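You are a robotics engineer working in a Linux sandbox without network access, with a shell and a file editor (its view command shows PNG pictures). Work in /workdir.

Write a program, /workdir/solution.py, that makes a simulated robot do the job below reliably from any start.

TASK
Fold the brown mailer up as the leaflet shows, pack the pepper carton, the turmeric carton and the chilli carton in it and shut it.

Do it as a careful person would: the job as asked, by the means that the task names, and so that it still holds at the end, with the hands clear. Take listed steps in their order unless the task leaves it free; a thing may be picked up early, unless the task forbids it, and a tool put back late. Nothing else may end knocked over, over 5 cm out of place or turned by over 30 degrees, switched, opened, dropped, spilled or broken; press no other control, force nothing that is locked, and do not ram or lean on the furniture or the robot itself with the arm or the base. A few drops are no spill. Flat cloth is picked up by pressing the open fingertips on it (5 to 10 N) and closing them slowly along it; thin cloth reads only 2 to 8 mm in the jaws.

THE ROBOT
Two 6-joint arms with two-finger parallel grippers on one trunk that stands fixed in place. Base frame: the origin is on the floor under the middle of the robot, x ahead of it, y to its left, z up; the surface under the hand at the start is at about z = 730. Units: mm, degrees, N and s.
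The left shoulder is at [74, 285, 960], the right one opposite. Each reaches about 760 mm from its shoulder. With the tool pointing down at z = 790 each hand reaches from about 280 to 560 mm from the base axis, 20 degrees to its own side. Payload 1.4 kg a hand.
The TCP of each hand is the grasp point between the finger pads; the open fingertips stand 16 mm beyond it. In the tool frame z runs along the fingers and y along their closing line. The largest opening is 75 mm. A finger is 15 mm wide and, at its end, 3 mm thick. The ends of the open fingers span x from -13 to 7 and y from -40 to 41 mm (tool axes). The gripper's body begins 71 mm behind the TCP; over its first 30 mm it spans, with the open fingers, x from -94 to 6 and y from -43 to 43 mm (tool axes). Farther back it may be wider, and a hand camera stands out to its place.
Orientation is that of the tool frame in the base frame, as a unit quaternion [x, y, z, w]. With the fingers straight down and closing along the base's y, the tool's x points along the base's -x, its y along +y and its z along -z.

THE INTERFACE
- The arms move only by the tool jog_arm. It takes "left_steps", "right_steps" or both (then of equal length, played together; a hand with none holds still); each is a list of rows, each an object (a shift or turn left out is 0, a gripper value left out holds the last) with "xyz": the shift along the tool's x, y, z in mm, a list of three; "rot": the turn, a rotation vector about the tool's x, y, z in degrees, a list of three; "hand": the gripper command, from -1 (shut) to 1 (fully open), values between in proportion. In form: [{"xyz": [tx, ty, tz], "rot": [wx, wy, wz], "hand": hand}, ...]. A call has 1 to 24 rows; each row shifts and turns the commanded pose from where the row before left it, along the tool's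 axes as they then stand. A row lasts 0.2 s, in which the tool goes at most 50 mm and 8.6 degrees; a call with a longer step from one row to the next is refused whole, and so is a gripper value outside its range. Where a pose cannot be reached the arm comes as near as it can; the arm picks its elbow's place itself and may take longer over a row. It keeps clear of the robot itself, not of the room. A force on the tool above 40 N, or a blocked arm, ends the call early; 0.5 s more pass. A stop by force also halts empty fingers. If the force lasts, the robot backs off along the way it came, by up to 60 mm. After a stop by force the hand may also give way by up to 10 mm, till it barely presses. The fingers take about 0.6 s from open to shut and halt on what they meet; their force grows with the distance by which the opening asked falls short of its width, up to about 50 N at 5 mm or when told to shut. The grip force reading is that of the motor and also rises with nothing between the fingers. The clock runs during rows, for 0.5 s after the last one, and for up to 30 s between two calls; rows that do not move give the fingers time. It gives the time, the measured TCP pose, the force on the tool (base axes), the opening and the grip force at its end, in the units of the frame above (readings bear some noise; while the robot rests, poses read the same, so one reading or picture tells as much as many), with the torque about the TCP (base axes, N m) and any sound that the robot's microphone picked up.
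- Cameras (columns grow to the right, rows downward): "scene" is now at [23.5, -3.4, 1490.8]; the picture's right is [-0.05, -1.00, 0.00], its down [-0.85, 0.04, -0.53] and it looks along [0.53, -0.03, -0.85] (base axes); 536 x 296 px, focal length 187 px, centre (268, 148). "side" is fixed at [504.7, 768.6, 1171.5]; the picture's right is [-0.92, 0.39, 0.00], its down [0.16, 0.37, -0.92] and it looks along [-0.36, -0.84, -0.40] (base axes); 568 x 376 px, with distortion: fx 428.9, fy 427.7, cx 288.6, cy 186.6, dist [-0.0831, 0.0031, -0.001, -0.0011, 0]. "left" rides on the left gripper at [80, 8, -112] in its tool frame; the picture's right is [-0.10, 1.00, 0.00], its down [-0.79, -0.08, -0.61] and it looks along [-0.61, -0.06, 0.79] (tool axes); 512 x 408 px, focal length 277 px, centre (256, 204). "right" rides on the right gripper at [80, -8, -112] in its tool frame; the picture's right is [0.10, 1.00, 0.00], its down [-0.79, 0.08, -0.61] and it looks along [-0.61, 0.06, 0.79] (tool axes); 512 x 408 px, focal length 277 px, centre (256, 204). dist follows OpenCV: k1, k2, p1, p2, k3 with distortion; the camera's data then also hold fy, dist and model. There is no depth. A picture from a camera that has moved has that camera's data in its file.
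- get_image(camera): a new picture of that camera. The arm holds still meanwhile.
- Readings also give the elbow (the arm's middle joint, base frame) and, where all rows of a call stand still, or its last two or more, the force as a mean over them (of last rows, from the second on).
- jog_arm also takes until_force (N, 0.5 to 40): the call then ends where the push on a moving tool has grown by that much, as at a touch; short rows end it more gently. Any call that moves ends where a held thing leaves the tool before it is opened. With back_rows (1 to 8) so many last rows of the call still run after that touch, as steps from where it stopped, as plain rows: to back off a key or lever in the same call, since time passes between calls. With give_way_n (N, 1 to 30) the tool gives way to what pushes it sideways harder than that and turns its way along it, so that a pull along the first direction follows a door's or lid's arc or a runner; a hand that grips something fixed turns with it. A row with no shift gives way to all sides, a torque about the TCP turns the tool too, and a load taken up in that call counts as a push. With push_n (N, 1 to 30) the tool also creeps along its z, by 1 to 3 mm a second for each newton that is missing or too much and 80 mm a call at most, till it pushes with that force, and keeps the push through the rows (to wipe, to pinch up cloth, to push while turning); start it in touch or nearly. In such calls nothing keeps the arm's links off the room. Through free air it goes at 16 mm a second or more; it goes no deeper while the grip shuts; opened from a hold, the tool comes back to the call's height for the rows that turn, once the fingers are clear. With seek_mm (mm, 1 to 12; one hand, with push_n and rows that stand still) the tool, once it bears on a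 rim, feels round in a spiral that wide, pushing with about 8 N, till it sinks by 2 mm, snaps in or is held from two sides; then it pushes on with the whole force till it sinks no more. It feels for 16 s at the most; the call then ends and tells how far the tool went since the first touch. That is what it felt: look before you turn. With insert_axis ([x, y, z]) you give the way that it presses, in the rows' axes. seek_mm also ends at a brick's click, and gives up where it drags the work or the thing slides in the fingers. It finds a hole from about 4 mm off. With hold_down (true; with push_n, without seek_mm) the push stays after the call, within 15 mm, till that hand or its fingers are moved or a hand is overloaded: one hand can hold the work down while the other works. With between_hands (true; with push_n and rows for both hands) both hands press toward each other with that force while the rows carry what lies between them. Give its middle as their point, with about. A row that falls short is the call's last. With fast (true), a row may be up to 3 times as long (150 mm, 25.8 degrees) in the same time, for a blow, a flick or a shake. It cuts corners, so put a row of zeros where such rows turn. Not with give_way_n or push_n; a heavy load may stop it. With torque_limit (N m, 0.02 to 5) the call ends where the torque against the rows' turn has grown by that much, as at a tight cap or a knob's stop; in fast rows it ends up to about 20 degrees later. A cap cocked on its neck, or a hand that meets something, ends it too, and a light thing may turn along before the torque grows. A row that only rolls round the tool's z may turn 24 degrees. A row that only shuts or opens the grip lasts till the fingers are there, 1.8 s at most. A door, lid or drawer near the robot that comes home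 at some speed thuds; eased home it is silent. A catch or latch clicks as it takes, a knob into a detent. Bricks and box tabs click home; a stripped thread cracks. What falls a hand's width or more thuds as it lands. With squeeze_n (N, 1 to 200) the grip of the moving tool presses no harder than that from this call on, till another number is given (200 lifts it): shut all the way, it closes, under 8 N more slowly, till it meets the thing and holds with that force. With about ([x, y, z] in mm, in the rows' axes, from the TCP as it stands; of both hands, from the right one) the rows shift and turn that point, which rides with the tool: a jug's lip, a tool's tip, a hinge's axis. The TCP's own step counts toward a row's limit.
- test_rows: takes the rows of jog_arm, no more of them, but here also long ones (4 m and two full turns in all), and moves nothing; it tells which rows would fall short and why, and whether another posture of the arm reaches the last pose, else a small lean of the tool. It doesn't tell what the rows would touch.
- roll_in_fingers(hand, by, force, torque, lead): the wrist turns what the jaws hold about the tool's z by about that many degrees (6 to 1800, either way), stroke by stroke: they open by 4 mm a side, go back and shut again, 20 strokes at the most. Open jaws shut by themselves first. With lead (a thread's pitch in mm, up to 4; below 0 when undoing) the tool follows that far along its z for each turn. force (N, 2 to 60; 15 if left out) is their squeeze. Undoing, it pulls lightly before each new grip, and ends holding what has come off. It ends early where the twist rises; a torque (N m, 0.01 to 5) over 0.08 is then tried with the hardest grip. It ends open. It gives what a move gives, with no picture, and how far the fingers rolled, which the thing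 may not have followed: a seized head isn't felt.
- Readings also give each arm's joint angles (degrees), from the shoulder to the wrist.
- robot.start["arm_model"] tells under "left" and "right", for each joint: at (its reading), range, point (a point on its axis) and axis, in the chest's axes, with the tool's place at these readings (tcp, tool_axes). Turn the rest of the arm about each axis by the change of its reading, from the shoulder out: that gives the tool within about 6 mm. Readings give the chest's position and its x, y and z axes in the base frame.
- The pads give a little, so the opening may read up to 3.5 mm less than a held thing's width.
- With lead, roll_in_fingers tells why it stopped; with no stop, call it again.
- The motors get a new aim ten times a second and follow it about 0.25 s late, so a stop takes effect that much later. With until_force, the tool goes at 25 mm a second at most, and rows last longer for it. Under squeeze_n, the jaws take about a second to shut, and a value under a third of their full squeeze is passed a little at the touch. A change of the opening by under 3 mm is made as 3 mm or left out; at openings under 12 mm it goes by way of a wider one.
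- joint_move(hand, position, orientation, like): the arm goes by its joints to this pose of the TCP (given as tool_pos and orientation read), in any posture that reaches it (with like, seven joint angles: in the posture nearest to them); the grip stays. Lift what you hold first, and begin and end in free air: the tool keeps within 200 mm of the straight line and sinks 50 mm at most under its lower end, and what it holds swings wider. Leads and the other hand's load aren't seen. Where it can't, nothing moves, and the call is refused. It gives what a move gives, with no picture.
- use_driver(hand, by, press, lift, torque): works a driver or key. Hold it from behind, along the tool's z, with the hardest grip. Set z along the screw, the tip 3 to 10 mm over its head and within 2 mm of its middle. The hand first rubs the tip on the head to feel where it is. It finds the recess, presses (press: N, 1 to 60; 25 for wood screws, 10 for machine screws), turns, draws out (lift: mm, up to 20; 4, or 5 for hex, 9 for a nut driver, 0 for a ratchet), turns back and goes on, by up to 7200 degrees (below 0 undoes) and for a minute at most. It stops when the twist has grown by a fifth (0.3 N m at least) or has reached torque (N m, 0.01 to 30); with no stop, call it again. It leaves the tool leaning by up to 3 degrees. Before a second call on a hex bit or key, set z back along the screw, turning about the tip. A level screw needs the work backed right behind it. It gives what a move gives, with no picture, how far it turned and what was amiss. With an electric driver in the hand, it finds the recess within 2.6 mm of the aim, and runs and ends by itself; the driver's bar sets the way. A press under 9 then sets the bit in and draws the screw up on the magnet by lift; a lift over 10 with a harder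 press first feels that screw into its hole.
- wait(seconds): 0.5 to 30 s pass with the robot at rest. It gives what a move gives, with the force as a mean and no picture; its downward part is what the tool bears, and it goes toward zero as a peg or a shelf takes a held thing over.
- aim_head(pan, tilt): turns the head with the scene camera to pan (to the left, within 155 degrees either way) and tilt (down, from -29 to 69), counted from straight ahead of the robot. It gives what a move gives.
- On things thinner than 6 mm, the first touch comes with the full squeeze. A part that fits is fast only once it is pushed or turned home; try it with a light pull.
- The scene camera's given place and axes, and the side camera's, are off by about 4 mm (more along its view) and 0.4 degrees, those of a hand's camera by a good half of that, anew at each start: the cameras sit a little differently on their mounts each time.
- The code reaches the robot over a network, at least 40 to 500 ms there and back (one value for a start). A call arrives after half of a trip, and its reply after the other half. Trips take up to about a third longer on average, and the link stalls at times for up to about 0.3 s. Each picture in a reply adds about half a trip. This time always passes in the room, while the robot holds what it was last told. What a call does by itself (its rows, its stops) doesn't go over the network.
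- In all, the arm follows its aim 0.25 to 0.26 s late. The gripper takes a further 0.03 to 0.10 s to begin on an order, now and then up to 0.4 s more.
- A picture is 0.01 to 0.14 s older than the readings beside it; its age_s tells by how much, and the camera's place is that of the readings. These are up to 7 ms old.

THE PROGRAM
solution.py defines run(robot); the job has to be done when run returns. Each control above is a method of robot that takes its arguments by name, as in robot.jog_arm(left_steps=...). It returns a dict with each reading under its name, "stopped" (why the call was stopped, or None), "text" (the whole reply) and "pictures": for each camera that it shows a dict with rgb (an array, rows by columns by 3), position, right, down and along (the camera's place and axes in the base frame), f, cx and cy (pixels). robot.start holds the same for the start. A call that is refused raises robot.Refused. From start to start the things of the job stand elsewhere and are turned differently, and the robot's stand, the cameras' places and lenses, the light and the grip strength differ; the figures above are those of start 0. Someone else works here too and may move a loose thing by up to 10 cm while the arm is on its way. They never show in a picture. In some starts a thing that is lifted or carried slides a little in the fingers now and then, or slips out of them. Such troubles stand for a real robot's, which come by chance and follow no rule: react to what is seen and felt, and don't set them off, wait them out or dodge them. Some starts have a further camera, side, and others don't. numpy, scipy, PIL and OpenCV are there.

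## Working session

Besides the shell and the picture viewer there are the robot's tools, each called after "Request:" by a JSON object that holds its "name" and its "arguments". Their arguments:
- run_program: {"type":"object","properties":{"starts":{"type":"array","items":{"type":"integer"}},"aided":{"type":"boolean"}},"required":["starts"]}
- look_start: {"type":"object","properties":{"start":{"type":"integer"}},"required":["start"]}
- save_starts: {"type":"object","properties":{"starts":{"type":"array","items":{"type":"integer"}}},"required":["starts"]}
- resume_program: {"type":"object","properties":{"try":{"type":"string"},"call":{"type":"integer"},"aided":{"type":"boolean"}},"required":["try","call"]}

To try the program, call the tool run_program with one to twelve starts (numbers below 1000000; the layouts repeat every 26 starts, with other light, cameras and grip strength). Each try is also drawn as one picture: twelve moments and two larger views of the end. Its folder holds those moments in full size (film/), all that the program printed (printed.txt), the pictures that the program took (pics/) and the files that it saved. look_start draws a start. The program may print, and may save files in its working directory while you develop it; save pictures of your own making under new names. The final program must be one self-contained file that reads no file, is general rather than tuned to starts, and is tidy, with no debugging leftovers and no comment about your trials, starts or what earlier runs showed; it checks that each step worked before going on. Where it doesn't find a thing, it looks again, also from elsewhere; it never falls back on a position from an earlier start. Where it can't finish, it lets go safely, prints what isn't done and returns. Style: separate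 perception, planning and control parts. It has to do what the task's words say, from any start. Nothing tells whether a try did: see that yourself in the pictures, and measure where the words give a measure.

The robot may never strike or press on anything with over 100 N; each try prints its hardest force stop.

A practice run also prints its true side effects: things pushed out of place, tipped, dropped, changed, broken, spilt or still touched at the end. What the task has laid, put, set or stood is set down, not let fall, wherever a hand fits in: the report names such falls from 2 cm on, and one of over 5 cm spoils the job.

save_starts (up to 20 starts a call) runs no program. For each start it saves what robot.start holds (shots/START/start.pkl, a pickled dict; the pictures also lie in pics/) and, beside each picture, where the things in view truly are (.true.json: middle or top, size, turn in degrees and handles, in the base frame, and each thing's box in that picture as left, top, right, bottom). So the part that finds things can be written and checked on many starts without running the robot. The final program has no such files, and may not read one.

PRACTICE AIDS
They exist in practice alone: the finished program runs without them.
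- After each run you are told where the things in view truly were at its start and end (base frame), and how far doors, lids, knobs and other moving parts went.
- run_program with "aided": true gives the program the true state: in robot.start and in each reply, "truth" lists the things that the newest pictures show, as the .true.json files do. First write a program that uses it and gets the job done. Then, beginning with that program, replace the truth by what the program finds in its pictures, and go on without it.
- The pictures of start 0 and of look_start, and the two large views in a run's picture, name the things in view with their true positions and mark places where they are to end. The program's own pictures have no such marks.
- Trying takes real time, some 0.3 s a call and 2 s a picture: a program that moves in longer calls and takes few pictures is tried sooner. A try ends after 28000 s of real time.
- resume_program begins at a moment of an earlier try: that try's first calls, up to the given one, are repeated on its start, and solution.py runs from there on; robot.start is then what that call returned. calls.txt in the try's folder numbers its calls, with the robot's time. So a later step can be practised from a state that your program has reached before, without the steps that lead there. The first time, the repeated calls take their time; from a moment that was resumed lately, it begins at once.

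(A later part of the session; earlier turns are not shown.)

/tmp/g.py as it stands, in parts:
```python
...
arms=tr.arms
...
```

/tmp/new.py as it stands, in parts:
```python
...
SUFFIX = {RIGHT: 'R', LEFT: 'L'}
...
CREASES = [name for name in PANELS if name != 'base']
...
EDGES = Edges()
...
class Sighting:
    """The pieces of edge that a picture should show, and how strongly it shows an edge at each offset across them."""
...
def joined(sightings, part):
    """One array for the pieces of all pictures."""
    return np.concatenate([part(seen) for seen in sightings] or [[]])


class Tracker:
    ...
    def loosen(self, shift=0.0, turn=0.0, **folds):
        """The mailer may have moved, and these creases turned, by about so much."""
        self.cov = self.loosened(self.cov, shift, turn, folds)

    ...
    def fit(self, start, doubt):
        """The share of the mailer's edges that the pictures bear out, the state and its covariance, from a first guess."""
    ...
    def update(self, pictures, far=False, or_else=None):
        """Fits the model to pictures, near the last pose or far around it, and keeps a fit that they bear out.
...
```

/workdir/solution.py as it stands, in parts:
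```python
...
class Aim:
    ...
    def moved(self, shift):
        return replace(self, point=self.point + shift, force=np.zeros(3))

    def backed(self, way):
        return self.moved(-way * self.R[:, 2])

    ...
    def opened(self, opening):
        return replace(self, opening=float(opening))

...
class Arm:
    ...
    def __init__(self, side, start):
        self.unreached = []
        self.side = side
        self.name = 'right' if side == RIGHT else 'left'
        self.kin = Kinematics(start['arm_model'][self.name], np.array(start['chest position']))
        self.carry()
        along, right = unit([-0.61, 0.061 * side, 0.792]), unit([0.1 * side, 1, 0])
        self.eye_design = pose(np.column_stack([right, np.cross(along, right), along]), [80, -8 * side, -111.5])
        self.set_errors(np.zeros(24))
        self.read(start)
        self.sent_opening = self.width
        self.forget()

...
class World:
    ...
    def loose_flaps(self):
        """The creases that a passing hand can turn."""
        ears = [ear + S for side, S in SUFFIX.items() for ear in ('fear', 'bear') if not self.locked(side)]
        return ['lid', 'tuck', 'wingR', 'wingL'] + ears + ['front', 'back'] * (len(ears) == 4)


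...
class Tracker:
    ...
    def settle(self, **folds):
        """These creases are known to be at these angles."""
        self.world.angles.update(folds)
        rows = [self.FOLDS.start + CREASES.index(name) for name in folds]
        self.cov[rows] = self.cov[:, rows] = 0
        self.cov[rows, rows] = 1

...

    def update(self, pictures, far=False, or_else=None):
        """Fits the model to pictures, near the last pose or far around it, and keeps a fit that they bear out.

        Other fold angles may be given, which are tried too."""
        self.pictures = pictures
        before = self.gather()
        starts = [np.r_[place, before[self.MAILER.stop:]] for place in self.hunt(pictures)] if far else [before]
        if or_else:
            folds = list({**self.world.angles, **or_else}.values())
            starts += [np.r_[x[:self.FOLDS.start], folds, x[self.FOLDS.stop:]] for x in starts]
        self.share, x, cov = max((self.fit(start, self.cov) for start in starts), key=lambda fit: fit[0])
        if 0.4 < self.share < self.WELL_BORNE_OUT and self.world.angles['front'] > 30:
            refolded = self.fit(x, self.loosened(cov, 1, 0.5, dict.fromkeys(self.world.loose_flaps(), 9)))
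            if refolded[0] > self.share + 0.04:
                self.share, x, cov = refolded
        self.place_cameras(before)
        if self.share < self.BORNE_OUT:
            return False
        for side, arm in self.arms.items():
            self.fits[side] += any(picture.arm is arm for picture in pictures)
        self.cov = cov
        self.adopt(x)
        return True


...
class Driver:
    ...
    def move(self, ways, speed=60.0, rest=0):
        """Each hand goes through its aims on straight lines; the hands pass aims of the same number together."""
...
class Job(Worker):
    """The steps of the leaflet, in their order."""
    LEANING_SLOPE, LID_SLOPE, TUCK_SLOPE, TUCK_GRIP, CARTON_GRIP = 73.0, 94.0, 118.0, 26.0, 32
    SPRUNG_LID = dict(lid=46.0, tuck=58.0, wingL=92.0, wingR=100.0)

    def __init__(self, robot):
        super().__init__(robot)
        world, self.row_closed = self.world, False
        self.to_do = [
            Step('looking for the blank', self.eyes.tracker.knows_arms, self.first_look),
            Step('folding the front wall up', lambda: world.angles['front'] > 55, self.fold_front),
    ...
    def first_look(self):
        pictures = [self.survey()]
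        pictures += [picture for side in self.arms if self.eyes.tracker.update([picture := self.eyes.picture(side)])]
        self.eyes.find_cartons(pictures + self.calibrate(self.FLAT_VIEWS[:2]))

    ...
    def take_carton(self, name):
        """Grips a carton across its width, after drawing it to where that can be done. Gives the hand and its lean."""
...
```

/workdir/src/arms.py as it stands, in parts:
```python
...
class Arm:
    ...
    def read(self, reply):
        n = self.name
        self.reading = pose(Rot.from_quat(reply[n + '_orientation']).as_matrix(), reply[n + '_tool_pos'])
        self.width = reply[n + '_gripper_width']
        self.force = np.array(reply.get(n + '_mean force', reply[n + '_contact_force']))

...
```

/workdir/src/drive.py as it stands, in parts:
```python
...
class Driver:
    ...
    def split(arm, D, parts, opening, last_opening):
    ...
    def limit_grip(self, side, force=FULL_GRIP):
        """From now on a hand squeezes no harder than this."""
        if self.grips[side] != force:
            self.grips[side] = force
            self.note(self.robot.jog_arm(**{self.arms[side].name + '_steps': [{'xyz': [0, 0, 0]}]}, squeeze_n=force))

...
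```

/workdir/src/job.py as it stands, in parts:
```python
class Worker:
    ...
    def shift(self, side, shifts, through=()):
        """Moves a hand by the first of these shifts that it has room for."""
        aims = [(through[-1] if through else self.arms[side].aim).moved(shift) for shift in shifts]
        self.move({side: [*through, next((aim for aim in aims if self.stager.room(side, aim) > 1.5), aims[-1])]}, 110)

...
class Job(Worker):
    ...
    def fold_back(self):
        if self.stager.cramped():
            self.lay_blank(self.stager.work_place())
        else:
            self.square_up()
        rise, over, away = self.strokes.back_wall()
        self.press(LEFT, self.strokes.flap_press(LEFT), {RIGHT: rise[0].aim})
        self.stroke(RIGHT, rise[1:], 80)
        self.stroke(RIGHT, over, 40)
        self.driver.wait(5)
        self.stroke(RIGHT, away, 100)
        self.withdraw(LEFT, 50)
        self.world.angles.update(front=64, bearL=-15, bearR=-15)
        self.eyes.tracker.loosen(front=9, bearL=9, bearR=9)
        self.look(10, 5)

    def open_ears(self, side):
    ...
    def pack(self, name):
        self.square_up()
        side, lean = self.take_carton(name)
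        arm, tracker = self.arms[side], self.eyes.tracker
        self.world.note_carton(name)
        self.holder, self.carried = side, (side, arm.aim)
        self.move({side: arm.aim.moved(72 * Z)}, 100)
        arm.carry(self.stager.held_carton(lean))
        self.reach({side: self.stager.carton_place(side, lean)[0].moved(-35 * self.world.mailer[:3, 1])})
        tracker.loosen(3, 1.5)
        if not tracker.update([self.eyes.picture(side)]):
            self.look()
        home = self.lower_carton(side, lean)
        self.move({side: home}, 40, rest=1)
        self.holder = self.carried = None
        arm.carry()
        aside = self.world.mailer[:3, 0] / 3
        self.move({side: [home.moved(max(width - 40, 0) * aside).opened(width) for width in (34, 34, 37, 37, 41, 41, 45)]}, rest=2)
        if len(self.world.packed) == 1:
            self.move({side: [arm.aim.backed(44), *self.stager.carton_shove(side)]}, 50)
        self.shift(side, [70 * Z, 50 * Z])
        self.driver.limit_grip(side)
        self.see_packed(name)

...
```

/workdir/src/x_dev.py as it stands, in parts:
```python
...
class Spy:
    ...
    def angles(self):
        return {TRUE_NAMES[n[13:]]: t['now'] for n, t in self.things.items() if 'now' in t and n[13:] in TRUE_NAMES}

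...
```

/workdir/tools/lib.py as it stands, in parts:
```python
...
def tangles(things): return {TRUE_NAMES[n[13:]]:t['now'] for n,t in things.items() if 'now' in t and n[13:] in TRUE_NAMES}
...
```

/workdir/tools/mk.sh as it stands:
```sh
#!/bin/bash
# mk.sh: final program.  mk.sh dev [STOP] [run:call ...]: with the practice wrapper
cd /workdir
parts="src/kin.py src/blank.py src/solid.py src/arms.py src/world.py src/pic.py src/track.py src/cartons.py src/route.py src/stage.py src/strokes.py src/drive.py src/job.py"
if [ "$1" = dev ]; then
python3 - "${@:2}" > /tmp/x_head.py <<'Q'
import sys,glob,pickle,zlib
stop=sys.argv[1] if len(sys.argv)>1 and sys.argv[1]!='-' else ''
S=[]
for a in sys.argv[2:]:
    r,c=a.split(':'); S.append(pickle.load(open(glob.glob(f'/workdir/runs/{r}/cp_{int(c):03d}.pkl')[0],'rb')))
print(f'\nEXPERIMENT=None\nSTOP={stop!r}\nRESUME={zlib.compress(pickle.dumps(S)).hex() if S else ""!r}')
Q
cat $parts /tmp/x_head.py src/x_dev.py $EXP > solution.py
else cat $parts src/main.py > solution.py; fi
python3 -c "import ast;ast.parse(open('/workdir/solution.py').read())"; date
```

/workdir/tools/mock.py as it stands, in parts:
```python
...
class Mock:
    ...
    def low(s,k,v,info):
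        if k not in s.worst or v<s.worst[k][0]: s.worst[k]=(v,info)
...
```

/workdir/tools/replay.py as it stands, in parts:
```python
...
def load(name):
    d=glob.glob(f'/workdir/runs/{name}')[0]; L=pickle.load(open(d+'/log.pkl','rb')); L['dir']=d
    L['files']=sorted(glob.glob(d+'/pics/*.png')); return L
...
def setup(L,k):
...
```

Request:
{"name": "run_program", "arguments": {"starts": [1059,1055,1054], "aided": true}}

```text
start 1059: the program ran to its end; ended at 43 s after 25 calls; force stops 0; side effects: none; picture: runs/070_start1059/film.png
truly, at the start (base frame, mm): brown mailer middle [401.0, -66.0, 741.0], turned -45.0 degrees; pepper carton middle [339.0, 158.0, 748.0], turned 103.0 degrees; brown mailer inside top [404.0, -63.0, 742.0], turned -45.0 degrees; turmeric carton middle [580.0, -308.0, 748.0], turned 59.0 degrees; chilli carton middle [676.0, -245.0, 748.0], turned -128.0 degrees; brown mailer left inner wall middle [282.0, 53.0, 741.0], turned to -0.0 degrees (shut 90.0, open 0.0); brown mailer left wall top middle [302.0, 33.0, 741.0], turned to -0.0 degrees (shut 90.0, open 0.0); brown mailer left back ear middle [378.0, 57.0, 741.0], turned to 0.0 degrees (shut 90.0, open 0.0); brown mailer left outer wall middle [322.0, 13.0, 741.0], turned to 0.0 degrees (shut 90.0, open 0.0); brown mailer right front ear middle [424.0, -188.0, 741.0], turned to -0.0 degrees (shut 90.0, open 0.0); brown mailer front wall middle [350.0, -116.0, 741.0], turned to 0.0 degrees (shut 90.0, open 0.0); brown mailer left lid wing middle [434.0, 104.0, 741.0], turned to 0.0 degrees (shut 90.0, open 0.0); brown mailer left front ear middle [278.0, -43.0, 741.0], turned to -0.0 degrees (shut 90.0, open 0.0); brown mailer right outer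 wall middle [480.0, -145.0, 741.0], turned to 0.0 degrees (shut 90.0, open 0.0); brown mailer back wall middle [452.0, -15.0, 741.0], turned to -0.0 degrees (shut 90.0, open 0.0); sample parcel work board middle [449.0, -18.0, 735.0], turned -45.0 degrees
truly, at the end (base frame, mm): brown mailer middle [401.0, -66.0, 741.0], turned -45.0 degrees; pepper carton middle [336.0, 162.0, 748.0], turned 103.0 degrees; brown mailer inside top [404.0, -63.0, 742.0], turned -45.0 degrees; turmeric carton middle [580.0, -308.0, 748.0], turned 59.0 degrees; chilli carton middle [676.0, -245.0, 748.0], turned -128.0 degrees; brown mailer left back ear middle [378.0, 57.0, 741.0], turned to 0.0 degrees (shut 90.0, open 0.0); brown mailer left lid wing middle [434.0, 104.0, 741.0], turned to 0.0 degrees (shut 90.0, open 0.0); brown mailer left inner wall middle [282.0, 53.0, 741.0], turned to 0.0 degrees (shut 90.0, open 0.0); brown mailer left wall top middle [302.0, 33.0, 741.0], turned to 0.0 degrees (shut 90.0, open 0.0); brown mailer left outer wall middle [322.0, 13.0, 741.0], turned to -0.0 degrees (shut 90.0, open 0.0); brown mailer right front ear middle [424.0, -188.0, 741.0], turned to -0.0 degrees (shut 90.0, open 0.0); brown mailer front wall middle [350.0, -116.0, 741.0], turned to 0.0 degrees (shut 90.0, open 0.0); brown mailer right outer wall middle [480.0, -145.0, 741.0], turned to -0.0 degrees (shut 90.0, open 0.0); brown mailer right wall top middle [500.0, -165.0, 741.0], turned to 0.0 degrees (shut 90.0, open 0.0); brown mailer lid middle [502.0, 35.0, 741.0], turned to 0.0 degrees (shut 90.0, open 0.0); brown mailer back wall middle [452.0, -15.0, 741.0], turned to -0.0 degrees (shut 90.0, open 0.0)
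truly, parts that move: brown mailer left inner wall turns from 90 (shut) to 0 (open) degrees: -0 at the start, -0 to -0 on the way, 0 at the end; brown mailer left wall top turns from 90 (shut) to 0 (open) degrees: -0 at the start, -0 to -0 on the way, 0 at the end; brown mailer left back ear turns from 90 (shut) to 0 (open) degrees: 0 at the start, 0 to 0 on the way, 0 at the end; brown mailer left outer wall turns from 90 (shut) to 0 (open) degrees: 0 at the start, 0 to 0 on the way, -0 at the end; brown mailer right front ear turns from 90 (shut) to 0 (open) degrees: -0 at the start, -0 to -0 on the way, -0 at the end; brown mailer front wall turns from 90 (shut) to 0 (open) degrees: 0 at the start, 0 to 0 on the way, 0 at the end; brown mailer left lid wing turns from 90 (shut) to 0 (open) degrees: 0 at the start, 0 to 0 on the way, 0 at the end; brown mailer left front ear turns from 90 (shut) to 0 (open) degrees: -0 at the start, -0 to -0 on the way, -0 at the end
gentle 29.6 width 38.6 force 27.4 [339.0, 160.0, 749.0]
lifted 31.4 width 38.6 force 31.4 [335.0, 160.0, 815.0]
down 33.7 width 38.6 force 31.7 [336.0, 161.0, 749.0]
opened 37.5 width 44.8 force 0.0 [336.0, 162.0, 748.0]
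full 39.6 width 35.9 force 49.9 [336.0, 162.0, 748.0]
full later 41.2 width 35.9 force 49.8 [336.0, 162.0, 749.0]
left 43.1 width 55.1 force 0.0 [336.0, 162.0, 748.0]
ALL DONE 43.1

start 1055: the program ran to its end; ended at 90 s after 45 calls; force stops 0; side effects: none; picture: runs/070_start1055/film.png
truly, at the start (base frame, mm): brown mailer middle [366.0, -30.0, 741.0], turned -45.0 degrees; pepper carton middle [209.0, 223.0, 748.0], turned 76.0 degrees; brown mailer inside top [368.0, -28.0, 742.0], turned -45.0 degrees; turmeric carton middle [601.0, -270.0, 748.0], turned 161.0 degrees; chilli carton middle [641.0, -203.0, 748.0], turned -148.0 degrees; brown mailer right front ear middle [389.0, -153.0, 741.0], turned to -0.0 degrees (shut 90.0, open 0.0); brown mailer left back ear middle [342.0, 92.0, 741.0], turned to 0.0 degrees (shut 90.0, open 0.0); brown mailer left wall top middle [266.0, 69.0, 741.0], turned to -0.0 degrees (shut 90.0, open 0.0); brown mailer left inner wall middle [247.0, 88.0, 741.0], turned to -0.0 degrees (shut 90.0, open 0.0); brown mailer left outer wall middle [286.0, 49.0, 741.0], turned to 0.0 degrees (shut 90.0, open 0.0); brown mailer left lid wing middle [399.0, 139.0, 741.0], turned to 0.0 degrees (shut 90.0, open 0.0); brown mailer right wall top middle [465.0, -130.0, 741.0], turned to -0.0 degrees (shut 90.0, open 0.0); brown mailer right inner wall middle [484.0, -149.0, 741.0], turned to -0.0 degrees (shut 90.0, open 0.0); brown mailer right outer wall middle [445.0, -110.0, 741.0], turned to 0.0 degrees (shut 90.0, open 0.0); brown mailer front wall middle [315.0, -81.0, 741.0], turned to 0.0 degrees (shut 90.0, open 0.0); brown mailer back wall middle [417.0, 21.0, 741.0], turned to -0.0 degrees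 (shut 90.0, open 0.0)
truly, at the end (base frame, mm): brown mailer middle [366.0, -30.0, 741.0], turned -45.0 degrees; pepper carton middle [360.0, 251.0, 748.0], turned 60.0 degrees; brown mailer inside top [368.0, -28.0, 742.0], turned -45.0 degrees; turmeric carton middle [601.0, -270.0, 748.0], turned 161.0 degrees; chilli carton middle [641.0, -203.0, 748.0], turned -148.0 degrees; brown mailer left lid wing middle [399.0, 139.0, 741.0], turned to 0.0 degrees (shut 90.0, open 0.0); brown mailer right front ear middle [389.0, -153.0, 741.0], turned to -0.0 degrees (shut 90.0, open 0.0); brown mailer left back ear middle [342.0, 92.0, 741.0], turned to 0.0 degrees (shut 90.0, open 0.0); brown mailer front wall middle [315.0, -81.0, 741.0], turned to 0.0 degrees (shut 90.0, open 0.0); brown mailer left inner wall middle [247.0, 88.0, 741.0], turned to 0.0 degrees (shut 90.0, open 0.0); brown mailer right outer wall middle [445.0, -110.0, 741.0], turned to -0.0 degrees (shut 90.0, open 0.0); brown mailer right wall top middle [465.0, -130.0, 741.0], turned to 0.0 degrees (shut 90.0, open 0.0); brown mailer left wall top middle [266.0, 69.0, 741.0], turned to 0.0 degrees (shut 90.0, open 0.0); brown mailer right inner wall middle [484.0, -149.0, 741.0], turned to 0.0 degrees (shut 90.0, open 0.0); brown mailer tuck flap middle [514.0, 118.0, 741.0], turned to 0.0 degrees (shut 90.0, open 0.0); brown mailer left outer wall middle [286.0, 49.0, 741.0], turned to -0.0 degrees (shut 90.0, open 0.0)
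truly, parts that move: brown mailer right front ear turns from 90 (shut) to 0 (open) degrees: -0 at the start, -0 to -0 on the way, -0 at the end; brown mailer left back ear turns from 90 (shut) to 0 (open) degrees: 0 at the start, 0 to 0 on the way, 0 at the end; brown mailer left wall top turns from 90 (shut) to 0 (open) degrees: -0 at the start, -0 to -0 on the way, 0 at the end; brown mailer left inner wall turns from 90 (shut) to 0 (open) degrees: -0 at the start, -0 to -0 on the way, 0 at the end; brown mailer left outer wall turns from 90 (shut) to 0 (open) degrees: 0 at the start, 0 to 0 on the way, -0 at the end; brown mailer left lid wing turns from 90 (shut) to 0 (open) degrees: 0 at the start, 0 to 0 on the way, 0 at the end; brown mailer right wall top turns from 90 (shut) to 0 (open) degrees: -0 at the start, -0 to -0 on the way, 0 at the end; brown mailer right inner wall turns from 90 (shut) to 0 (open) degrees: -0 at the start, -0 to -0 on the way, 0 at the end
gentle 74.6 width 38.6 force 29.7 [358.0, 251.0, 749.0]
lifted 76.4 width 38.6 force 29.5 [359.0, 251.0, 820.0]
down 79.6 width 38.6 force 29.2 [360.0, 251.0, 751.0]
opened 83.0 width 45.8 force 0.0 [360.0, 251.0, 748.0]
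full 85.9 width 38.2 force 46.0 [360.0, 251.0, 749.0]
full later 87.9 width 38.2 force 45.9 [360.0, 251.0, 749.0]
left 90.3 width 55.2 force 0.1 [360.0, 251.0, 748.0]
ALL DONE 90.3

start 1054: the program ran to its end; ended at 98 s after 45 calls; force stops 0; side effects: none; picture: runs/070_start1054/film.png
truly, at the start (base frame, mm): brown mailer middle [432.0, -94.0, 741.0], turned -18.0 degrees; pepper carton middle [230.0, 196.0, 748.0], turned 140.0 degrees; brown mailer inside top [433.0, -90.0, 742.0], turned -18.0 degrees; turmeric carton middle [706.0, -233.0, 748.0], turned 90.0 degrees; chilli carton middle [591.0, -336.0, 748.0], turned 142.0 degrees; brown mailer left lid wing middle [383.0, 72.0, 741.0], turned to 0.0 degrees (shut 90.0, open 0.0); brown mailer left back ear middle [355.0, 4.0, 741.0], turned to 0.0 degrees (shut 90.0, open 0.0); brown mailer front wall middle [410.0, -162.0, 741.0], turned to 0.0 degrees (shut 90.0, open 0.0); brown mailer left inner wall middle [272.0, -43.0, 741.0], turned to -0.0 degrees (shut 90.0, open 0.0); brown mailer left wall top middle [298.0, -51.0, 741.0], turned to -0.0 degrees (shut 90.0, open 0.0); brown mailer left front ear middle [312.0, -130.0, 741.0], turned to -0.0 degrees (shut 90.0, open 0.0); brown mailer left outer wall middle [325.0, -60.0, 741.0], turned to 0.0 degrees (shut 90.0, open 0.0); sample parcel work board middle [438.0, -10.0, 735.0], turned -45.0 degrees; brown mailer lid middle [475.0, 42.0, 741.0], turned to -0.0 degrees (shut 90.0, open 0.0); brown mailer back wall middle [454.0, -25.0, 741.0], turned to -0.0 degrees (shut 90.0, open 0.0); brown mailer tuck flap middle [495.0, 107.0, 741.0], turned to -0.0 degrees (shut 90.0, open 0.0)
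truly, at the end (base frame, mm): brown mailer middle [432.0, -94.0, 741.0], turned -18.0 degrees; pepper carton middle [302.0, 183.0, 748.0], turned 146.0 degrees; brown mailer inside top [433.0, -90.0, 742.0], turned -18.0 degrees; turmeric carton middle [706.0, -233.0, 748.0], turned 90.0 degrees; chilli carton middle [591.0, -336.0, 748.0], turned 142.0 degrees; brown mailer left lid wing middle [383.0, 72.0, 741.0], turned to 0.0 degrees (shut 90.0, open 0.0); brown mailer front wall middle [410.0, -162.0, 741.0], turned to 0.0 degrees (shut 90.0, open 0.0); brown mailer left back ear middle [355.0, 4.0, 741.0], turned to 0.0 degrees (shut 90.0, open 0.0); brown mailer right front ear middle [509.0, -192.0, 741.0], turned to -0.0 degrees (shut 90.0, open 0.0); brown mailer tuck flap middle [495.0, 107.0, 741.0], turned to 0.0 degrees (shut 90.0, open 0.0); brown mailer left inner wall middle [272.0, -43.0, 741.0], turned to 0.0 degrees (shut 90.0, open 0.0); brown mailer left front ear middle [312.0, -130.0, 741.0], turned to -0.0 degrees (shut 90.0, open 0.0); brown mailer lid middle [475.0, 42.0, 741.0], turned to 0.0 degrees (shut 90.0, open 0.0); brown mailer left wall top middle [298.0, -51.0, 741.0], turned to 0.0 degrees (shut 90.0, open 0.0); sample parcel work board middle [438.0, -10.0, 735.0], turned -45.0 degrees; brown mailer left outer wall middle [325.0, -60.0, 741.0], turned to -0.0 degrees (shut 90.0, open 0.0)
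truly, parts that move: brown mailer left lid wing turns from 90 (shut) to 0 (open) degrees: 0 at the start, 0 to 0 on the way, 0 at the end; brown mailer left back ear turns from 90 (shut) to 0 (open) degrees: 0 at the start, 0 to 0 on the way, 0 at the end; brown mailer front wall turns from 90 (shut) to 0 (open) degrees: 0 at the start, 0 to 0 on the way, 0 at the end; brown mailer left inner wall turns from 90 (shut) to 0 (open) degrees: -0 at the start, -0 to -0 on the way, 0 at the end; brown mailer left wall top turns from 90 (shut) to 0 (open) degrees: -0 at the start, -0 to -0 on the way, 0 at the end; brown mailer left front ear turns from 90 (shut) to 0 (open) degrees: -0 at the start, -0 to -0 on the way, -0 at the end; brown mailer left outer wall turns from 90 (shut) to 0 (open) degrees: 0 at the start, 0 to 0 on the way, -0 at the end; brown mailer lid turns from 90 (shut) to 0 (open) degrees: -0 at the start, -0 to -0 on the way, 0 at the end
TROUBLE 35.8 left hand out of reach, approached as far as the arm can ['take_carton:self.pull_carton(side, name, self.stager.free_spot(side, nam', 'pull_carton:self.sweep(side, name, *self.stager.carton_pull(side, name, ', 'sweep:self.reach({side: first.moved(25 * Z)})']
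[[[0.2, -0.72, -0.67, 189.75], [-0.96, -0.01, -0.27, 185.06], [0.19, 0.7, -0.69, 792.61]]]
gentle 83.2 width 38.5 force 28.2 [302.0, 182.0, 749.0]
lifted 84.9 width 38.5 force 28.7 [302.0, 182.0, 820.0]
down 87.9 width 38.5 force 28.2 [302.0, 182.0, 750.0]
opened 91.1 width 45.9 force 0.1 [302.0, 183.0, 748.0]
full 94.0 width 38.1 force 44.7 [302.0, 183.0, 749.0]
full later 95.9 width 38.1 force 45.5 [302.0, 183.0, 749.0]
left 98.1 width 55.0 force 0.1 [302.0, 183.0, 748.0]
ALL DONE 98.1
```

```bash
cd /workdir; ls runs/*/log.pkl | cut -d/ -f2 | tail -70 | tr '\n' ' '
```

```text
053_start58 053_start59 053_start60 053_start62 053_start65 053_start66 053_start70 053_start72 053_start74 053_start76 054_start103 054_start79 054_start81 054_start82 054_start87 054_start89 054_start90 054_start93 054_start94 054_start95 054_start97 054_start99 055_start106 055_start108 055_start110 055_start113 055_start116 055_start118 055_start122 055_start124 055_start126 055_start26 055_start52 055_start75 056_start108 056_start118 056_start130 056_start131 056_start133 056_start134 056_start137 056_start141 056_start143 056_start149 056_start154 056_start156 057_start159 057_start161 057_start164 057_start166 057_start171 057_start172 057_start173 057_start175 057_start177 057_start179 057_start182 057_start208 058_start208 059_start208 060_start208 061_start208 067_start10 067_start15 067_start20 068_start10 068_start15 070_start1054 070_start1055 070_start1059 
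```

```bash
cd /workdir; python3 - <<'Q'
import glob
def S(a,b):
    f=[f for f in glob.glob('src/*.py') if a in open(f).read() and 'x_dev' not in f][0]
    s=open(f).read(); assert s.count(a)==1,(f,a); open(f,'w').write(s.replace(a,b))
S("""        self.shift(side, [70 * Z, 50 * Z])
        self.driver.limit_grip(side)
""","""        self.shift(side, [70 * Z, 50 * Z])
""")
S("""for width in (34, 34, 37, 37, 41, 41, 45)]}, rest=2)
""","""for width in (34, 34, 37, 37, 41, 41, 45)]}, rest=2)
        self.driver.limit_grip(side)
""")
S("""        self.look(10, 5)
        if clicked and""","""        left_flat = {crease + SUFFIX[side]: 0.0 for crease in ('outer', 'top', 'inner')}
        self.look(10, 5, or_else=None if clicked else left_flat)
        if clicked and""")
Q
tools/mk.sh
cat > tools/t_wall.py <<'Q'
from replay import *
names=[os.path.basename(os.path.dirname(f)) for f in sorted(glob.glob('/workdir/runs/05[5-7]*/log.pkl'))][::-1][int(sys.argv[1])::2]
t0=time.time()
for name in names:
    if time.time()-t0>130: break
    L=load(name); L['files'].sort(key=lambda f:int(os.path.basename(f).split('_')[0])); out=[]
    for k,look in enumerate(L['looks']):
        A=look['state']['world']['angles']
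        for S,O in ('RL','LR'):
            if A['outer'+S]==90 and A['top'+S]==88 and len(look['pictures'])==2 and look['ok']:
                T=tangles(look['things'])
                for W in (S,O) if A['outer'+O]<25 else (S,):
                    tr,world,pics,_=setup(L,k)
                    if W==O:
                        world.angles.update({'outer'+O:90,'top'+O:88,'inner'+O:92}); tr.loosen(**{c+O:9 for c in ('outer','top','inner')})
                    shares=[]; fit=tr.fit
                    def fit2(*a):
                        r=fit(*a); shares.append(round(float(r[0]),2)); return r
                    tr.fit=fit2
                    ok=tr.update(pics,False,{c+W:0.0 for c in ('outer','top','inner')})
                    print(name,W,'true',round(T.get('outer'+W,-1)),'got',round(world.angles['outer'+W]),ok,shares,'BAD'*(abs(T.get('outer'+W,-99)-world.angles['outer'+W])>20),flush=True)
Q
cd tools; (OMP_NUM_THREADS=1 timeout 170 python3 t_wall.py 0 > /tmp/w0 2>&1 & OMP_NUM_THREADS=1 timeout 170 python3 t_wall.py 1 > /tmp/w1 2>&1; wait); cat /tmp/w0 /tmp/w1
```

```text
Traceback (most recent call last):
  File "/workdir/tools/t_wall.py", line 21, in <module>
    print(name,W,'true',round(T.get('outer'+W,-1)),'got',round(world.angles['outer'+W]),ok,shares,'BAD'*(abs(T.get('outer'+W,-99)-world.angles['outer'+W])>20),flush=True)
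                                                                                                  ~~~~~^^~~~~~~~~~~~~~~~~~~~~~~~~~~~~~~~~~~~~~~~~~~~~~~~~~~~~~
TypeError: can't multiply sequence by non-int of type 'numpy.bool'
Traceback (most recent call last):
  File "/workdir/tools/t_wall.py", line 21, in <module>
    print(name,W,'true',round(T.get('outer'+W,-1)),'got',round(world.angles['outer'+W]),ok,shares,'BAD'*(abs(T.get('outer'+W,-99)-world.angles['outer'+W])>20),flush=True)
                                                                                                  ~~~~~^^~~~~~~~~~~~~~~~~~~~~~~~~~~~~~~~~~~~~~~~~~~~~~~~~~~~~~
TypeError: can't multiply sequence by non-int of type 'numpy.bool'
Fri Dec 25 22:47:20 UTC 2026
```

```bash
cd /workdir/tools; sed -i "s/'BAD'\*(abs/'BAD'*bool(abs/" t_wall.py; (OMP_NUM_THREADS=1 timeout 170 python3 t_wall.py 0 > /tmp/w0 2>&1 & OMP_NUM_THREADS=1 timeout 170 python3 t_wall.py 1 > /tmp/w1 2>&1; wait); cat /tmp/w0 /tmp/w1 | cut -c1-110
```

```text
057_start179 R true 89 got 93 True [0.81, 0.75] 
057_start179 L true 1 got 92 True [0.81, 0.8] BAD
057_start179 L true 90 got 89 True [0.91, 0.81] 
057_start175 R true 89 got 87 True [0.82, 0.73] 
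057_start175 L true 1 got 1 True [0.79, 0.82] 
057_start175 L true 90 got 90 True [0.91, 0.8] 
057_start172 R true 90 got 95 True [0.82, 0.78] 
057_start172 L true 1 got 88 True [0.86, 0.82] BAD
057_start172 L true 90 got 89 True [0.91, 0.81] 
057_start166 R true 89 got 89 True [0.85, 0.77] 
057_start166 L true 1 got 88 True [0.87, 0.85] BAD
057_start166 L true 90 got 89 True [0.9, 0.8] 
057_start161 R true 89 got 89 True [0.84, 0.75] 
057_start161 L true 1 got 93 True [0.86, 0.85] BAD
057_start161 L true 90 got 93 True [0.91, 0.81] 
056_start141 R true 89 got 87 True [0.85, 0.76] 
056_start141 L true 1 got 92 True [0.84, 0.82] BAD
056_start141 L true 90 got 89 True [0.91, 0.8] 
056_start134 R true 90 got 93 True [0.82, 0.73] 
056_start134 L true 1 got 0 True [0.79, 0.8] 
056_start134 L true 90 got 90 True [0.91, 0.8] 
056_start131 R true 89 got 96 True [0.81, 0.76] 
056_start131 L true 1 got 91 True [0.85, 0.83] BAD
056_start131 L true 90 got 89 True [0.92, 0.82] 
056_start118 R true 89 got 89 True [0.86, 0.75] 
056_start118 L true 1 got 89 True [0.86, 0.85] BAD
056_start118 L true 90 got 89 True [0.9, 0.79] 
055_start75 R true 89 got 89 True [0.84, 0.76] 
055_start75 L true 1 got 90 True [0.84, 0.83] BAD
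055_start75 L true 90 got 89 True [0.91, 0.81] 
057_start177 R true 89 got 88 True [0.83, 0.75] 
057_start177 L true 1 got 91 True [0.81, 0.79] BAD
057_start177 L true 90 got 89 True [0.89, 0.79] 
057_start173 R true 90 got 90 True [0.86, 0.77] 
057_start173 L true 1 got 0 True [0.82, 0.87] 
057_start173 L true 90 got 89 True [0.89, 0.8] 
057_start171 R true 89 got 94 True [0.81, 0.74] 
057_start171 L true 1 got 90 True [0.81, 0.81] BAD
057_start171 L true 90 got 89 True [0.88, 0.78] 
057_start164 R true 89 got 89 True [0.83, 0.77] 
057_start164 L true 1 got 91 True [0.81, 0.8] BAD
057_start164 L true 90 got 90 True [0.9, 0.79] 
057_start159 R true 89 got 93 True [0.83, 0.75] 
057_start159 L true 1 got 91 True [0.84, 0.84] BAD
057_start159 L true 90 got 89 True [0.9, 0.78] 
056_start154 R true 89 got 89 True [0.85, 0.77] 
056_start154 L true 1 got 91 True [0.86, 0.84] BAD
056_start154 L true 90 got 89 True [0.9, 0.8] 
056_start143 R true 89 got 89 True [0.85, 0.78] 
056_start143 L true 1 got 0 True [0.86, 0.86] 
056_start143 L true 90 got 90 True [0.93, 0.83] 
056_start137 R true 89 got 89 True [0.86, 0.77] 
056_start137 L true 1 got 1 True [0.86, 0.87] 
056_start137 L true 90 got 89 True [0.91, 0.83] 
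056_start133 R true 89 got 94 True [0.79, 0.75] 
056_start133 L true 1 got 91 True [0.8, 0.79] BAD
056_start133 L true 90 got 93 True [0.87, 0.79] 
056_start108 R true 90 got 93 True [0.75, 0.67, 0.79] 
056_start108 L true 1 got 91 True [0.77, 0.75] BAD
056_start108 L true 90 got 90 True [0.83, 0.71] 
```

```bash
cd /workdir/tools; cat > t_wall2.py <<'Q'
from replay import *
names=[os.path.basename(os.path.dirname(f)) for f in sorted(glob.glob('/workdir/runs/05[4-7]*/log.pkl'))][::-1][int(sys.argv[1])::2]
t0=time.time()
def flat(world,pics,W,reach,cut):
    wanted=EDGES.moved_by[:,CREASES.index(('top' if cut>1 else 'outer')+W)]&((EDGES.mate<0)|(cut==0))&(EDGES.mate!=0)
    best=0
    for a in (0,4):
        angles={**world.angles,'outer'+W:a,'top'+W:0,'inner'+W:0}
        S=[s for p in pics if len((s:=Sighting(p,world.mailer,world.board,angles,reach,wanted)).index)]
        w=joined(S,lambda s:s.weight)
        best=max(best,joined(S,lambda s:s.table.max(1))@w/(w.sum()+1))
    return round(float(best),2)
for name in names:
    if time.time()-t0>85: break
    L=load(name); L['files'].sort(key=lambda f:int(os.path.basename(f).split('_')[0])); out=[]
    for k,look in enumerate(L['looks']):
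        A=look['state']['world']['angles']
        for S,O in ('RL','LR'):
            if A['outer'+S]==90 and A['top'+S]==88 and len(look['pictures'])==2 and look['ok']:
                T=tangles(look['things'])
                tr,world,pics,_=setup(L,k)
                if A['outer'+O]<25:
                    world.angles.update({'outer'+O:90,'top'+O:88,'inner'+O:92}); tr.loosen(**{c+O:9 for c in ('outer','top','inner')})
                ok=tr.update(pics)
                for W in (S,O):
                    print(name,W,round(T.get('outer'+W,-1)),*[flat(world,pics,W,r,c) for r in (1,2) for c in (0,1,2)],flush=True)
Q
(OMP_NUM_THREADS=1 timeout 110 python3 t_wall2.py 0 > /tmp/w0 2>&1 & OMP_NUM_THREADS=1 timeout 110 python3 t_wall2.py 1 > /tmp/w1 2>&1; wait); cat /tmp/w0 /tmp/w1 > /tmp/w; python3 - <<'Q'
import numpy as np
R=[l.split() for l in open('/tmp/w')]; print([r for r in R if len(r)!=9][:5]); R=[r for r in R if len(r)==9]
t=np.array([float(r[2]) for r in R]); V=np.array([list(map(float,r[3:])) for r in R])
for n,m in (('flat',t<20),('mid',(t>=20)&(t<80)),('up',t>=80)):
    if m.any(): print(n,m.sum()); print(np.percentile(V[m],[0,5,25,50,75,95,100],axis=0).round(2))
Q
```

```text
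[]
flat 25
[[0.49 0.62 0.53 0.57 0.68 0.63]
 [0.52 0.63 0.54 0.58 0.71 0.65]
 [0.56 0.67 0.59 0.62 0.74 0.68]
 [0.59 0.7  0.61 0.66 0.76 0.7 ]
 [0.61 0.72 0.65 0.68 0.78 0.74]
 [0.64 0.75 0.68 0.73 0.8  0.75]
 [0.65 0.77 0.7  0.75 0.81 0.77]]
up 75
[[0.16 0.19 0.15 0.22 0.24 0.2 ]
 [0.17 0.21 0.18 0.23 0.27 0.24]
 [0.2  0.25 0.22 0.26 0.32 0.29]
 [0.23 0.27 0.25 0.3  0.34 0.35]
 [0.26 0.32 0.34 0.34 0.4  0.42]
 [0.31 0.36 0.4  0.41 0.47 0.52]
 [0.35 0.4  0.48 0.45 0.51 0.61]]
```

```bash
cd /workdir; python3 - <<'Q'
import glob
def S(a,b):
    f=[f for f in glob.glob('src/*.py') if a in open(f).read() and 'x_dev' not in f][0]
    s=open(f).read(); assert s.count(a)==1,(f,a); open(f,'w').write(s.replace(a,b))
S("""        left_flat = {crease + SUFFIX[side]: 0.0 for crease in ('outer', 'top', 'inner')}
        self.look(10, 5, or_else=None if clicked else left_flat)
        if clicked and""","""        self.look(10, 5)
        if not clicked and self.eyes.tracker.lies_flat(side):
            self.eyes.tracker.settle(**{crease + SUFFIX[side]: 0.0 for crease in ('outer', 'top', 'inner')})
            self.eyes.tracker.loosen(**dict.fromkeys(self.world.loose_flaps(), 9))
            self.look()
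        elif clicked and""")
S("""    def update(self, pictures, far=False, or_else=None):
""","""    def lies_flat(self, side):
        \"\"\"Whether the last pictures show a side flap's cut edges down on the board; its standing ears look like the wall.\"\"\"
        world, S = self.world, SUFFIX[side]
        cut = EDGES.moved_by[:, CREASES.index('outer' + S)] & (EDGES.mate < 0)

        def share(angle):
            model = world.mailer, world.board, {**world.angles, 'outer' + S: angle, 'top' + S: 0, 'inner' + S: 0}
            sightings = [seen for picture in self.pictures if len((seen := Sighting(picture, *model, 1, cut)).index)]
            weight = joined(sightings, lambda seen: seen.weight)
            return joined(sightings, Sighting.support) @ weight / (weight.sum() + 1)

        return max(share(0), share(4)) > 0.5

    def update(self, pictures, far=False, or_else=None):
""")
S("118.0, 26.0, 32","118.0, 26.0, 40")
S("""        self.unreached = []
        self.side = side
""","""        self.side, self.unreached = side, []
""")
Q
cat > /tmp/exp.py <<'Q'

def EXPERIMENT(job):
    job.first_look()
    def tell(tag, side):
        r = job.spy.last; n = job.arms[side].name
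        print(name, n, tag, r['time'], 'width', r[n + '_gripper_width'], 'force', r[n + '_grasp_force'], job.spy.things[name + ' carton']['centre'])
    for name in ('pepper', 'turmeric'):
        if job.spy.last['time'] > 50:
            return
        side, lean = job.take_carton(name)
        arm = job.arms[side]; low = arm.aim
        tell('gripped', side)
        job.move({side: low.moved(72 * Z)}, 100); tell('lifted', side)
        job.move({side: [low.moved(20 * Z), low.backed(0)]}, 60, rest=1)
        job.move({side: [arm.aim.opened(w) for w in (34, 34, 37, 37, 41, 41, 45)]}, rest=2); tell('opened', side)
        job.driver.limit_grip(side)
        job.move({side: [arm.aim.opened(60), arm.aim.opened(60).moved(70 * Z)]})
        job.move({side: arm.aim.opened(0)}, 200, rest=1); tell('shut in air', side)
Q
EXP=/tmp/exp.py tools/mk.sh dev - && python3 -c "
import importlib.util as u
s=u.spec_from_file_location('s','solution.py'); m=u.module_from_spec(s); s.loader.exec_module(m); print('ok')"
cat > tools/t_wall3.py <<'Q'
from replay import *
names=[os.path.basename(os.path.dirname(f)) for f in sorted(glob.glob('/workdir/runs/05[2-4]*/log.pkl'))][::-1]
t0=time.time()
for name in names:
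    if time.time()-t0>150: break
    L=load(name); L['files'].sort(key=lambda f:int(os.path.basename(f).split('_')[0]))
    for k,look in enumerate(L['looks']):
        A=look['state']['world']['angles']
        for S,O in ('RL','LR'):
            if A['outer'+S]==90 and A['top'+S]==88 and len(look['pictures'])==2 and look['ok']:
                T=tangles(look['things']); tr,world,pics,_=setup(L,k)
                if A['outer'+O]<25:
                    world.angles.update({'outer'+O:90,'top'+O:88,'inner'+O:92}); tr.loosen(**{c+O:9 for c in ('outer','top','inner')})
                tr.update(pics)
                for side,W in SUFFIX.items(): print('flat' if T.get('outer'+W,-1)<20 else 'up',bool(tr.lies_flat(side)),flush=True)
Q
cd tools; (OMP_NUM_THREADS=1 timeout 170 python3 t_wall3.py > /tmp/w3 2>&1 &) ; sed -n 1,200p mock.py | grep -n "def \|solution\|EXPERIMENT\|click"
```

```text
ok
1:# kinematic mock: plays solution.py (dev build) with perfect perception, reports clearances after each move
6:G={'__name__':'sol'}; exec(compile(open('/workdir/solution.py').read(),'solution.py','exec'),G); globals().update({k:v for k,v in G.items() if not k.startswith('__')})
12:    def __init__(s,n=1):
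20:    def attach(s,job):
22:        def blank(scene):
28:        def update(pictures,far=False,or_else=None):
33:        def picture(side=None):
36:        def fc(p,names=('pepper','turmeric','chilli'),doubt=0):
43:        def play2(*a):
47:        def stroke2(side,keys,speed=60.,rest=0):
53:        def move2(ways,*a,**k):
61:        job.driver.sounds=lambda:'click'
62:    def low(s,k,v,info):
64:    def check(s):
73:    def mark(s,tag):
92:    def reply(s):
99:    def jog_arm(s,left_steps=None,right_steps=None,**k):
109:    def wait(s,seconds): s.t+=seconds; return s.reply()
110:    def aim_head(s,**k): return s.reply()
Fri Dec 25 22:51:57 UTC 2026
```

Request:
{"name": "run_program", "arguments": {"starts": [1059,1058], "aided": true}}

```text
start 1059: the program ran to its end; ended at 27 s after 17 calls; force stops 1, the hardest at 40 N; side effects: parcel board is still touched; picture: runs/071_start1059/film.png
truly, at the start (base frame, mm): brown mailer middle [401.0, -66.0, 741.0], turned -45.0 degrees; pepper carton middle [339.0, 158.0, 748.0], turned 103.0 degrees; brown mailer inside top [404.0, -63.0, 742.0], turned -45.0 degrees; turmeric carton middle [580.0, -308.0, 748.0], turned 59.0 degrees; chilli carton middle [676.0, -245.0, 748.0], turned -128.0 degrees; brown mailer left inner wall middle [282.0, 53.0, 741.0], turned to -0.0 degrees (shut 90.0, open 0.0); brown mailer left wall top middle [302.0, 33.0, 741.0], turned to -0.0 degrees (shut 90.0, open 0.0); brown mailer left back ear middle [378.0, 57.0, 741.0], turned to 0.0 degrees (shut 90.0, open 0.0); brown mailer left outer wall middle [322.0, 13.0, 741.0], turned to 0.0 degrees (shut 90.0, open 0.0); brown mailer right front ear middle [424.0, -188.0, 741.0], turned to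 -0.0 degrees (shut 90.0, open 0.0); brown mailer front wall middle [350.0, -116.0, 741.0], turned to 0.0 degrees (shut 90.0, open 0.0); brown mailer left lid wing middle [434.0, 104.0, 741.0], turned to 0.0 degrees (shut 90.0, open 0.0); brown mailer left front ear middle [278.0, -43.0, 741.0], turned to -0.0 degrees (shut 90.0, open 0.0); brown mailer right outer wall middle [480.0, -145.0, 741.0], turned to 0.0 degrees (shut 90.0, open 0.0); brown mailer back wall middle [452.0, -15.0, 741.0], turned to -0.0 degrees (shut 90.0, open 0.0); sample parcel work board middle [449.0, -18.0, 735.0], turned -45.0 degrees
truly, at the end (base frame, mm): brown mailer middle [401.0, -66.0, 741.0], turned -45.0 degrees; pepper carton middle [339.0, 158.0, 748.0], turned 103.0 degrees; brown mailer inside top [404.0, -63.0, 742.0], turned -45.0 degrees; turmeric carton middle [580.0, -308.0, 748.0], turned 59.0 degrees; chilli carton middle [676.0, -245.0, 748.0], turned -128.0 degrees; brown mailer left back ear middle [378.0, 57.0, 741.0], turned to 0.0 degrees (shut 90.0, open 0.0); brown mailer left lid wing middle [434.0, 104.0, 741.0], turned to 0.0 degrees (shut 90.0, open 0.0); brown mailer left inner wall middle [282.0, 53.0, 741.0], turned to 0.0 degrees (shut 90.0, open 0.0); brown mailer left wall top middle [302.0, 33.0, 741.0], turned to 0.0 degrees (shut 90.0, open 0.0); brown mailer left outer wall middle [322.0, 13.0, 741.0], turned to 0.0 degrees (shut 90.0, open 0.0); brown mailer right front ear middle [424.0, -188.0, 741.0], turned to 0.0 degrees (shut 90.0, open 0.0); brown mailer front wall middle [350.0, -116.0, 741.0], turned to 0.0 degrees (shut 90.0, open 0.0); brown mailer lid middle [502.0, 35.0, 741.0], turned to 0.0 degrees (shut 90.0, open 0.0);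 brown mailer back wall middle [452.0, -15.0, 741.0], turned to -0.0 degrees (shut 90.0, open 0.0); sample parcel work board middle [449.0, -18.0, 735.0], turned -45.0 degrees; brown mailer left front ear middle [278.0, -43.0, 741.0], turned to -0.0 degrees (shut 90.0, open 0.0)
truly, parts that move: brown mailer left inner wall turns from 90 (shut) to 0 (open) degrees: -0 at the start, -0 to -0 on the way, 0 at the end; brown mailer left wall top turns from 90 (shut) to 0 (open) degrees: -0 at the start, -0 to -0 on the way, 0 at the end; brown mailer left back ear turns from 90 (shut) to 0 (open) degrees: 0 at the start, 0 to 0 on the way, 0 at the end; brown mailer left outer wall turns from 90 (shut) to 0 (open) degrees: 0 at the start, 0 to 0 on the way, 0 at the end; brown mailer right front ear turns from 90 (shut) to 0 (open) degrees: -0 at the start, -0 to -0 on the way, 0 at the end; brown mailer front wall turns from 90 (shut) to 0 (open) degrees: 0 at the start, 0 to 0 on the way, 0 at the end; brown mailer left lid wing turns from 90 (shut) to 0 (open) degrees: 0 at the start, 0 to 0 on the way, 0 at the end; brown mailer left front ear turns from 90 (shut) to 0 (open) degrees: -0 at the start, -0 to -0 on the way, -0 at the end
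CRASH play:1803 < play2:2589 < move:1770 < take_carton:2318 < EXPERIMENT:2665 < run:2648 Trouble('stopped in row 6 (left hand): the force on the tool passed its limit at 40 N (the readings are from after the stop); the commanded pose is now the measured one')

start 1058: the program ran to its end; ended at 150 s after 84 calls; force stops 0; side effects: none; picture: runs/071_start1058/film.png
truly, at the start (base frame, mm): brown mailer middle [499.0, -104.0, 741.0], turned -47.0 degrees; pepper carton middle [331.0, 228.0, 748.0], turned -5.0 degrees; brown mailer inside top [502.0, -101.0, 742.0], turned -47.0 degrees; turmeric carton middle [676.0, -260.0, 748.0], turned -31.0 degrees; chilli carton middle [768.0, -223.0, 748.0], turned 61.0 degrees; brown mailer left inner wall middle [385.0, 20.0, 741.0], turned to -0.0 degrees (shut 90.0, open 0.0); brown mailer front wall middle [446.0, -152.0, 741.0], turned to 0.0 degrees (shut 90.0, open 0.0); brown mailer left wall top middle [404.0, 0.0, 741.0], turned to -0.0 degrees (shut 90.0, open 0.0); brown mailer left front ear middle [377.0, -75.0, 741.0], turned to -0.0 degrees (shut 90.0, open 0.0); brown mailer left outer wall middle [423.0, -21.0, 741.0], turned to 0.0 degrees (shut 90.0, open 0.0); brown mailer right front ear middle [517.0, -227.0, 741.0], turned to -0.0 degrees (shut 90.0, open 0.0); brown mailer left back ear middle [481.0, 20.0, 741.0], turned to 0.0 degrees (shut 90.0, open 0.0); sample parcel work board middle [487.0, 8.0, 735.0], turned -45.0 degrees; brown mailer right outer wall middle [574.0, -186.0, 741.0], turned to 0.0 degrees (shut 90.0, open 0.0); brown mailer right wall top middle [594.0, -207.0, 741.0], turned to -0.0 degrees (shut 90.0, open 0.0); brown mailer left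 lid wing middle [539.0, 65.0, 741.0], turned to 0.0 degrees (shut 90.0, open 0.0)
truly, at the end (base frame, mm): brown mailer middle [496.0, -96.0, 741.0], turned -47.0 degrees; pepper carton middle [328.0, 227.0, 748.0], turned -4.0 degrees; brown mailer inside top [499.0, -94.0, 742.0], turned -47.0 degrees; turmeric carton middle [614.0, -301.0, 748.0], turned 32.0 degrees; chilli carton middle [768.0, -223.0, 748.0], turned 61.0 degrees; brown mailer right inner wall middle [610.0, -219.0, 741.0], turned to -0.0 degrees (shut 90.0, open 0.0); brown mailer right wall top middle [591.0, -199.0, 741.0], turned to -0.0 degrees (shut 90.0, open 0.0); brown mailer right front ear middle [514.0, -220.0, 741.0], turned to 0.0 degrees (shut 90.0, open 0.0); brown mailer right outer wall middle [572.0, -178.0, 741.0], turned to 0.0 degrees (shut 90.0, open 0.0); brown mailer left back ear middle [477.0, 27.0, 741.0], turned to 0.0 degrees (shut 90.0, open 0.0); brown mailer left lid wing middle [536.0, 72.0, 741.0], turned to 0.0 degrees (shut 90.0, open 0.0); sample parcel work board middle [487.0, 8.0, 735.0], turned -45.0 degrees; brown mailer left inner wall middle [382.0, 27.0, 741.0], turned to -0.0 degrees (shut 90.0, open 0.0); brown mailer left wall top middle [400.0, 6.0, 741.0], turned to -0.0 degrees (shut 90.0, open 0.0); brown mailer left outer wall middle [420.0, -14.0, 741.0], turned to 0.0 degrees (shut 90.0, open 0.0); brown mailer right back ear middle [617.0, -124.0, 741.0], turned to 0.0 degrees (shut 90.0, open 0.0)
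truly, parts that move: brown mailer left inner wall turns from 90 (shut) to 0 (open) degrees: -0 at the start, -0 to -0 on the way, -0 at the end; brown mailer front wall turns from 90 (shut) to 0 (open) degrees: 0 at the start, 0 to 0 on the way, 0 at the end; brown mailer left wall top turns from 90 (shut) to 0 (open) degrees: -0 at the start, -0 to -0 on the way, -0 at the end; brown mailer left front ear turns from 90 (shut) to 0 (open) degrees: -0 at the start, -0 to -0 on the way, -0 at the end; brown mailer left outer wall turns from 90 (shut) to 0 (open) degrees: 0 at the start, 0 to 0 on the way, 0 at the end; brown mailer right front ear turns from 90 (shut) to 0 (open) degrees: -0 at the start, -0 to -0 on the way, 0 at the end; brown mailer left back ear turns from 90 (shut) to 0 (open) degrees: 0 at the start, 0 to 0 on the way, 0 at the end; brown mailer right outer wall turns from 90 (shut) to 0 (open) degrees: 0 at the start, 0 to 0 on the way, 0 at the end
pepper left gripped 32.2 width 38.4 force 33.1 [334.0, 227.0, 749.0]
pepper left lifted 33.7 width 38.4 force 33.7 [333.0, 227.0, 817.0]
pepper left opened 39.0 width 44.8 force 0.2 [328.0, 227.0, 748.0]
pepper left shut in air 43.6 width 0.0 force 43.3 [328.0, 227.0, 748.0]
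turmeric right gripped 138.8 width 38.4 force 33.0 [611.0, -301.0, 749.0]
turmeric right lifted 140.3 width 38.4 force 33.4 [613.0, -301.0, 818.0]
turmeric right opened 145.6 width 45.2 force 0.1 [614.0, -301.0, 748.0]
turmeric right shut in air 150.2 width 0.0 force 39.1 [614.0, -301.0, 748.0]
ALL DONE 150.2
```

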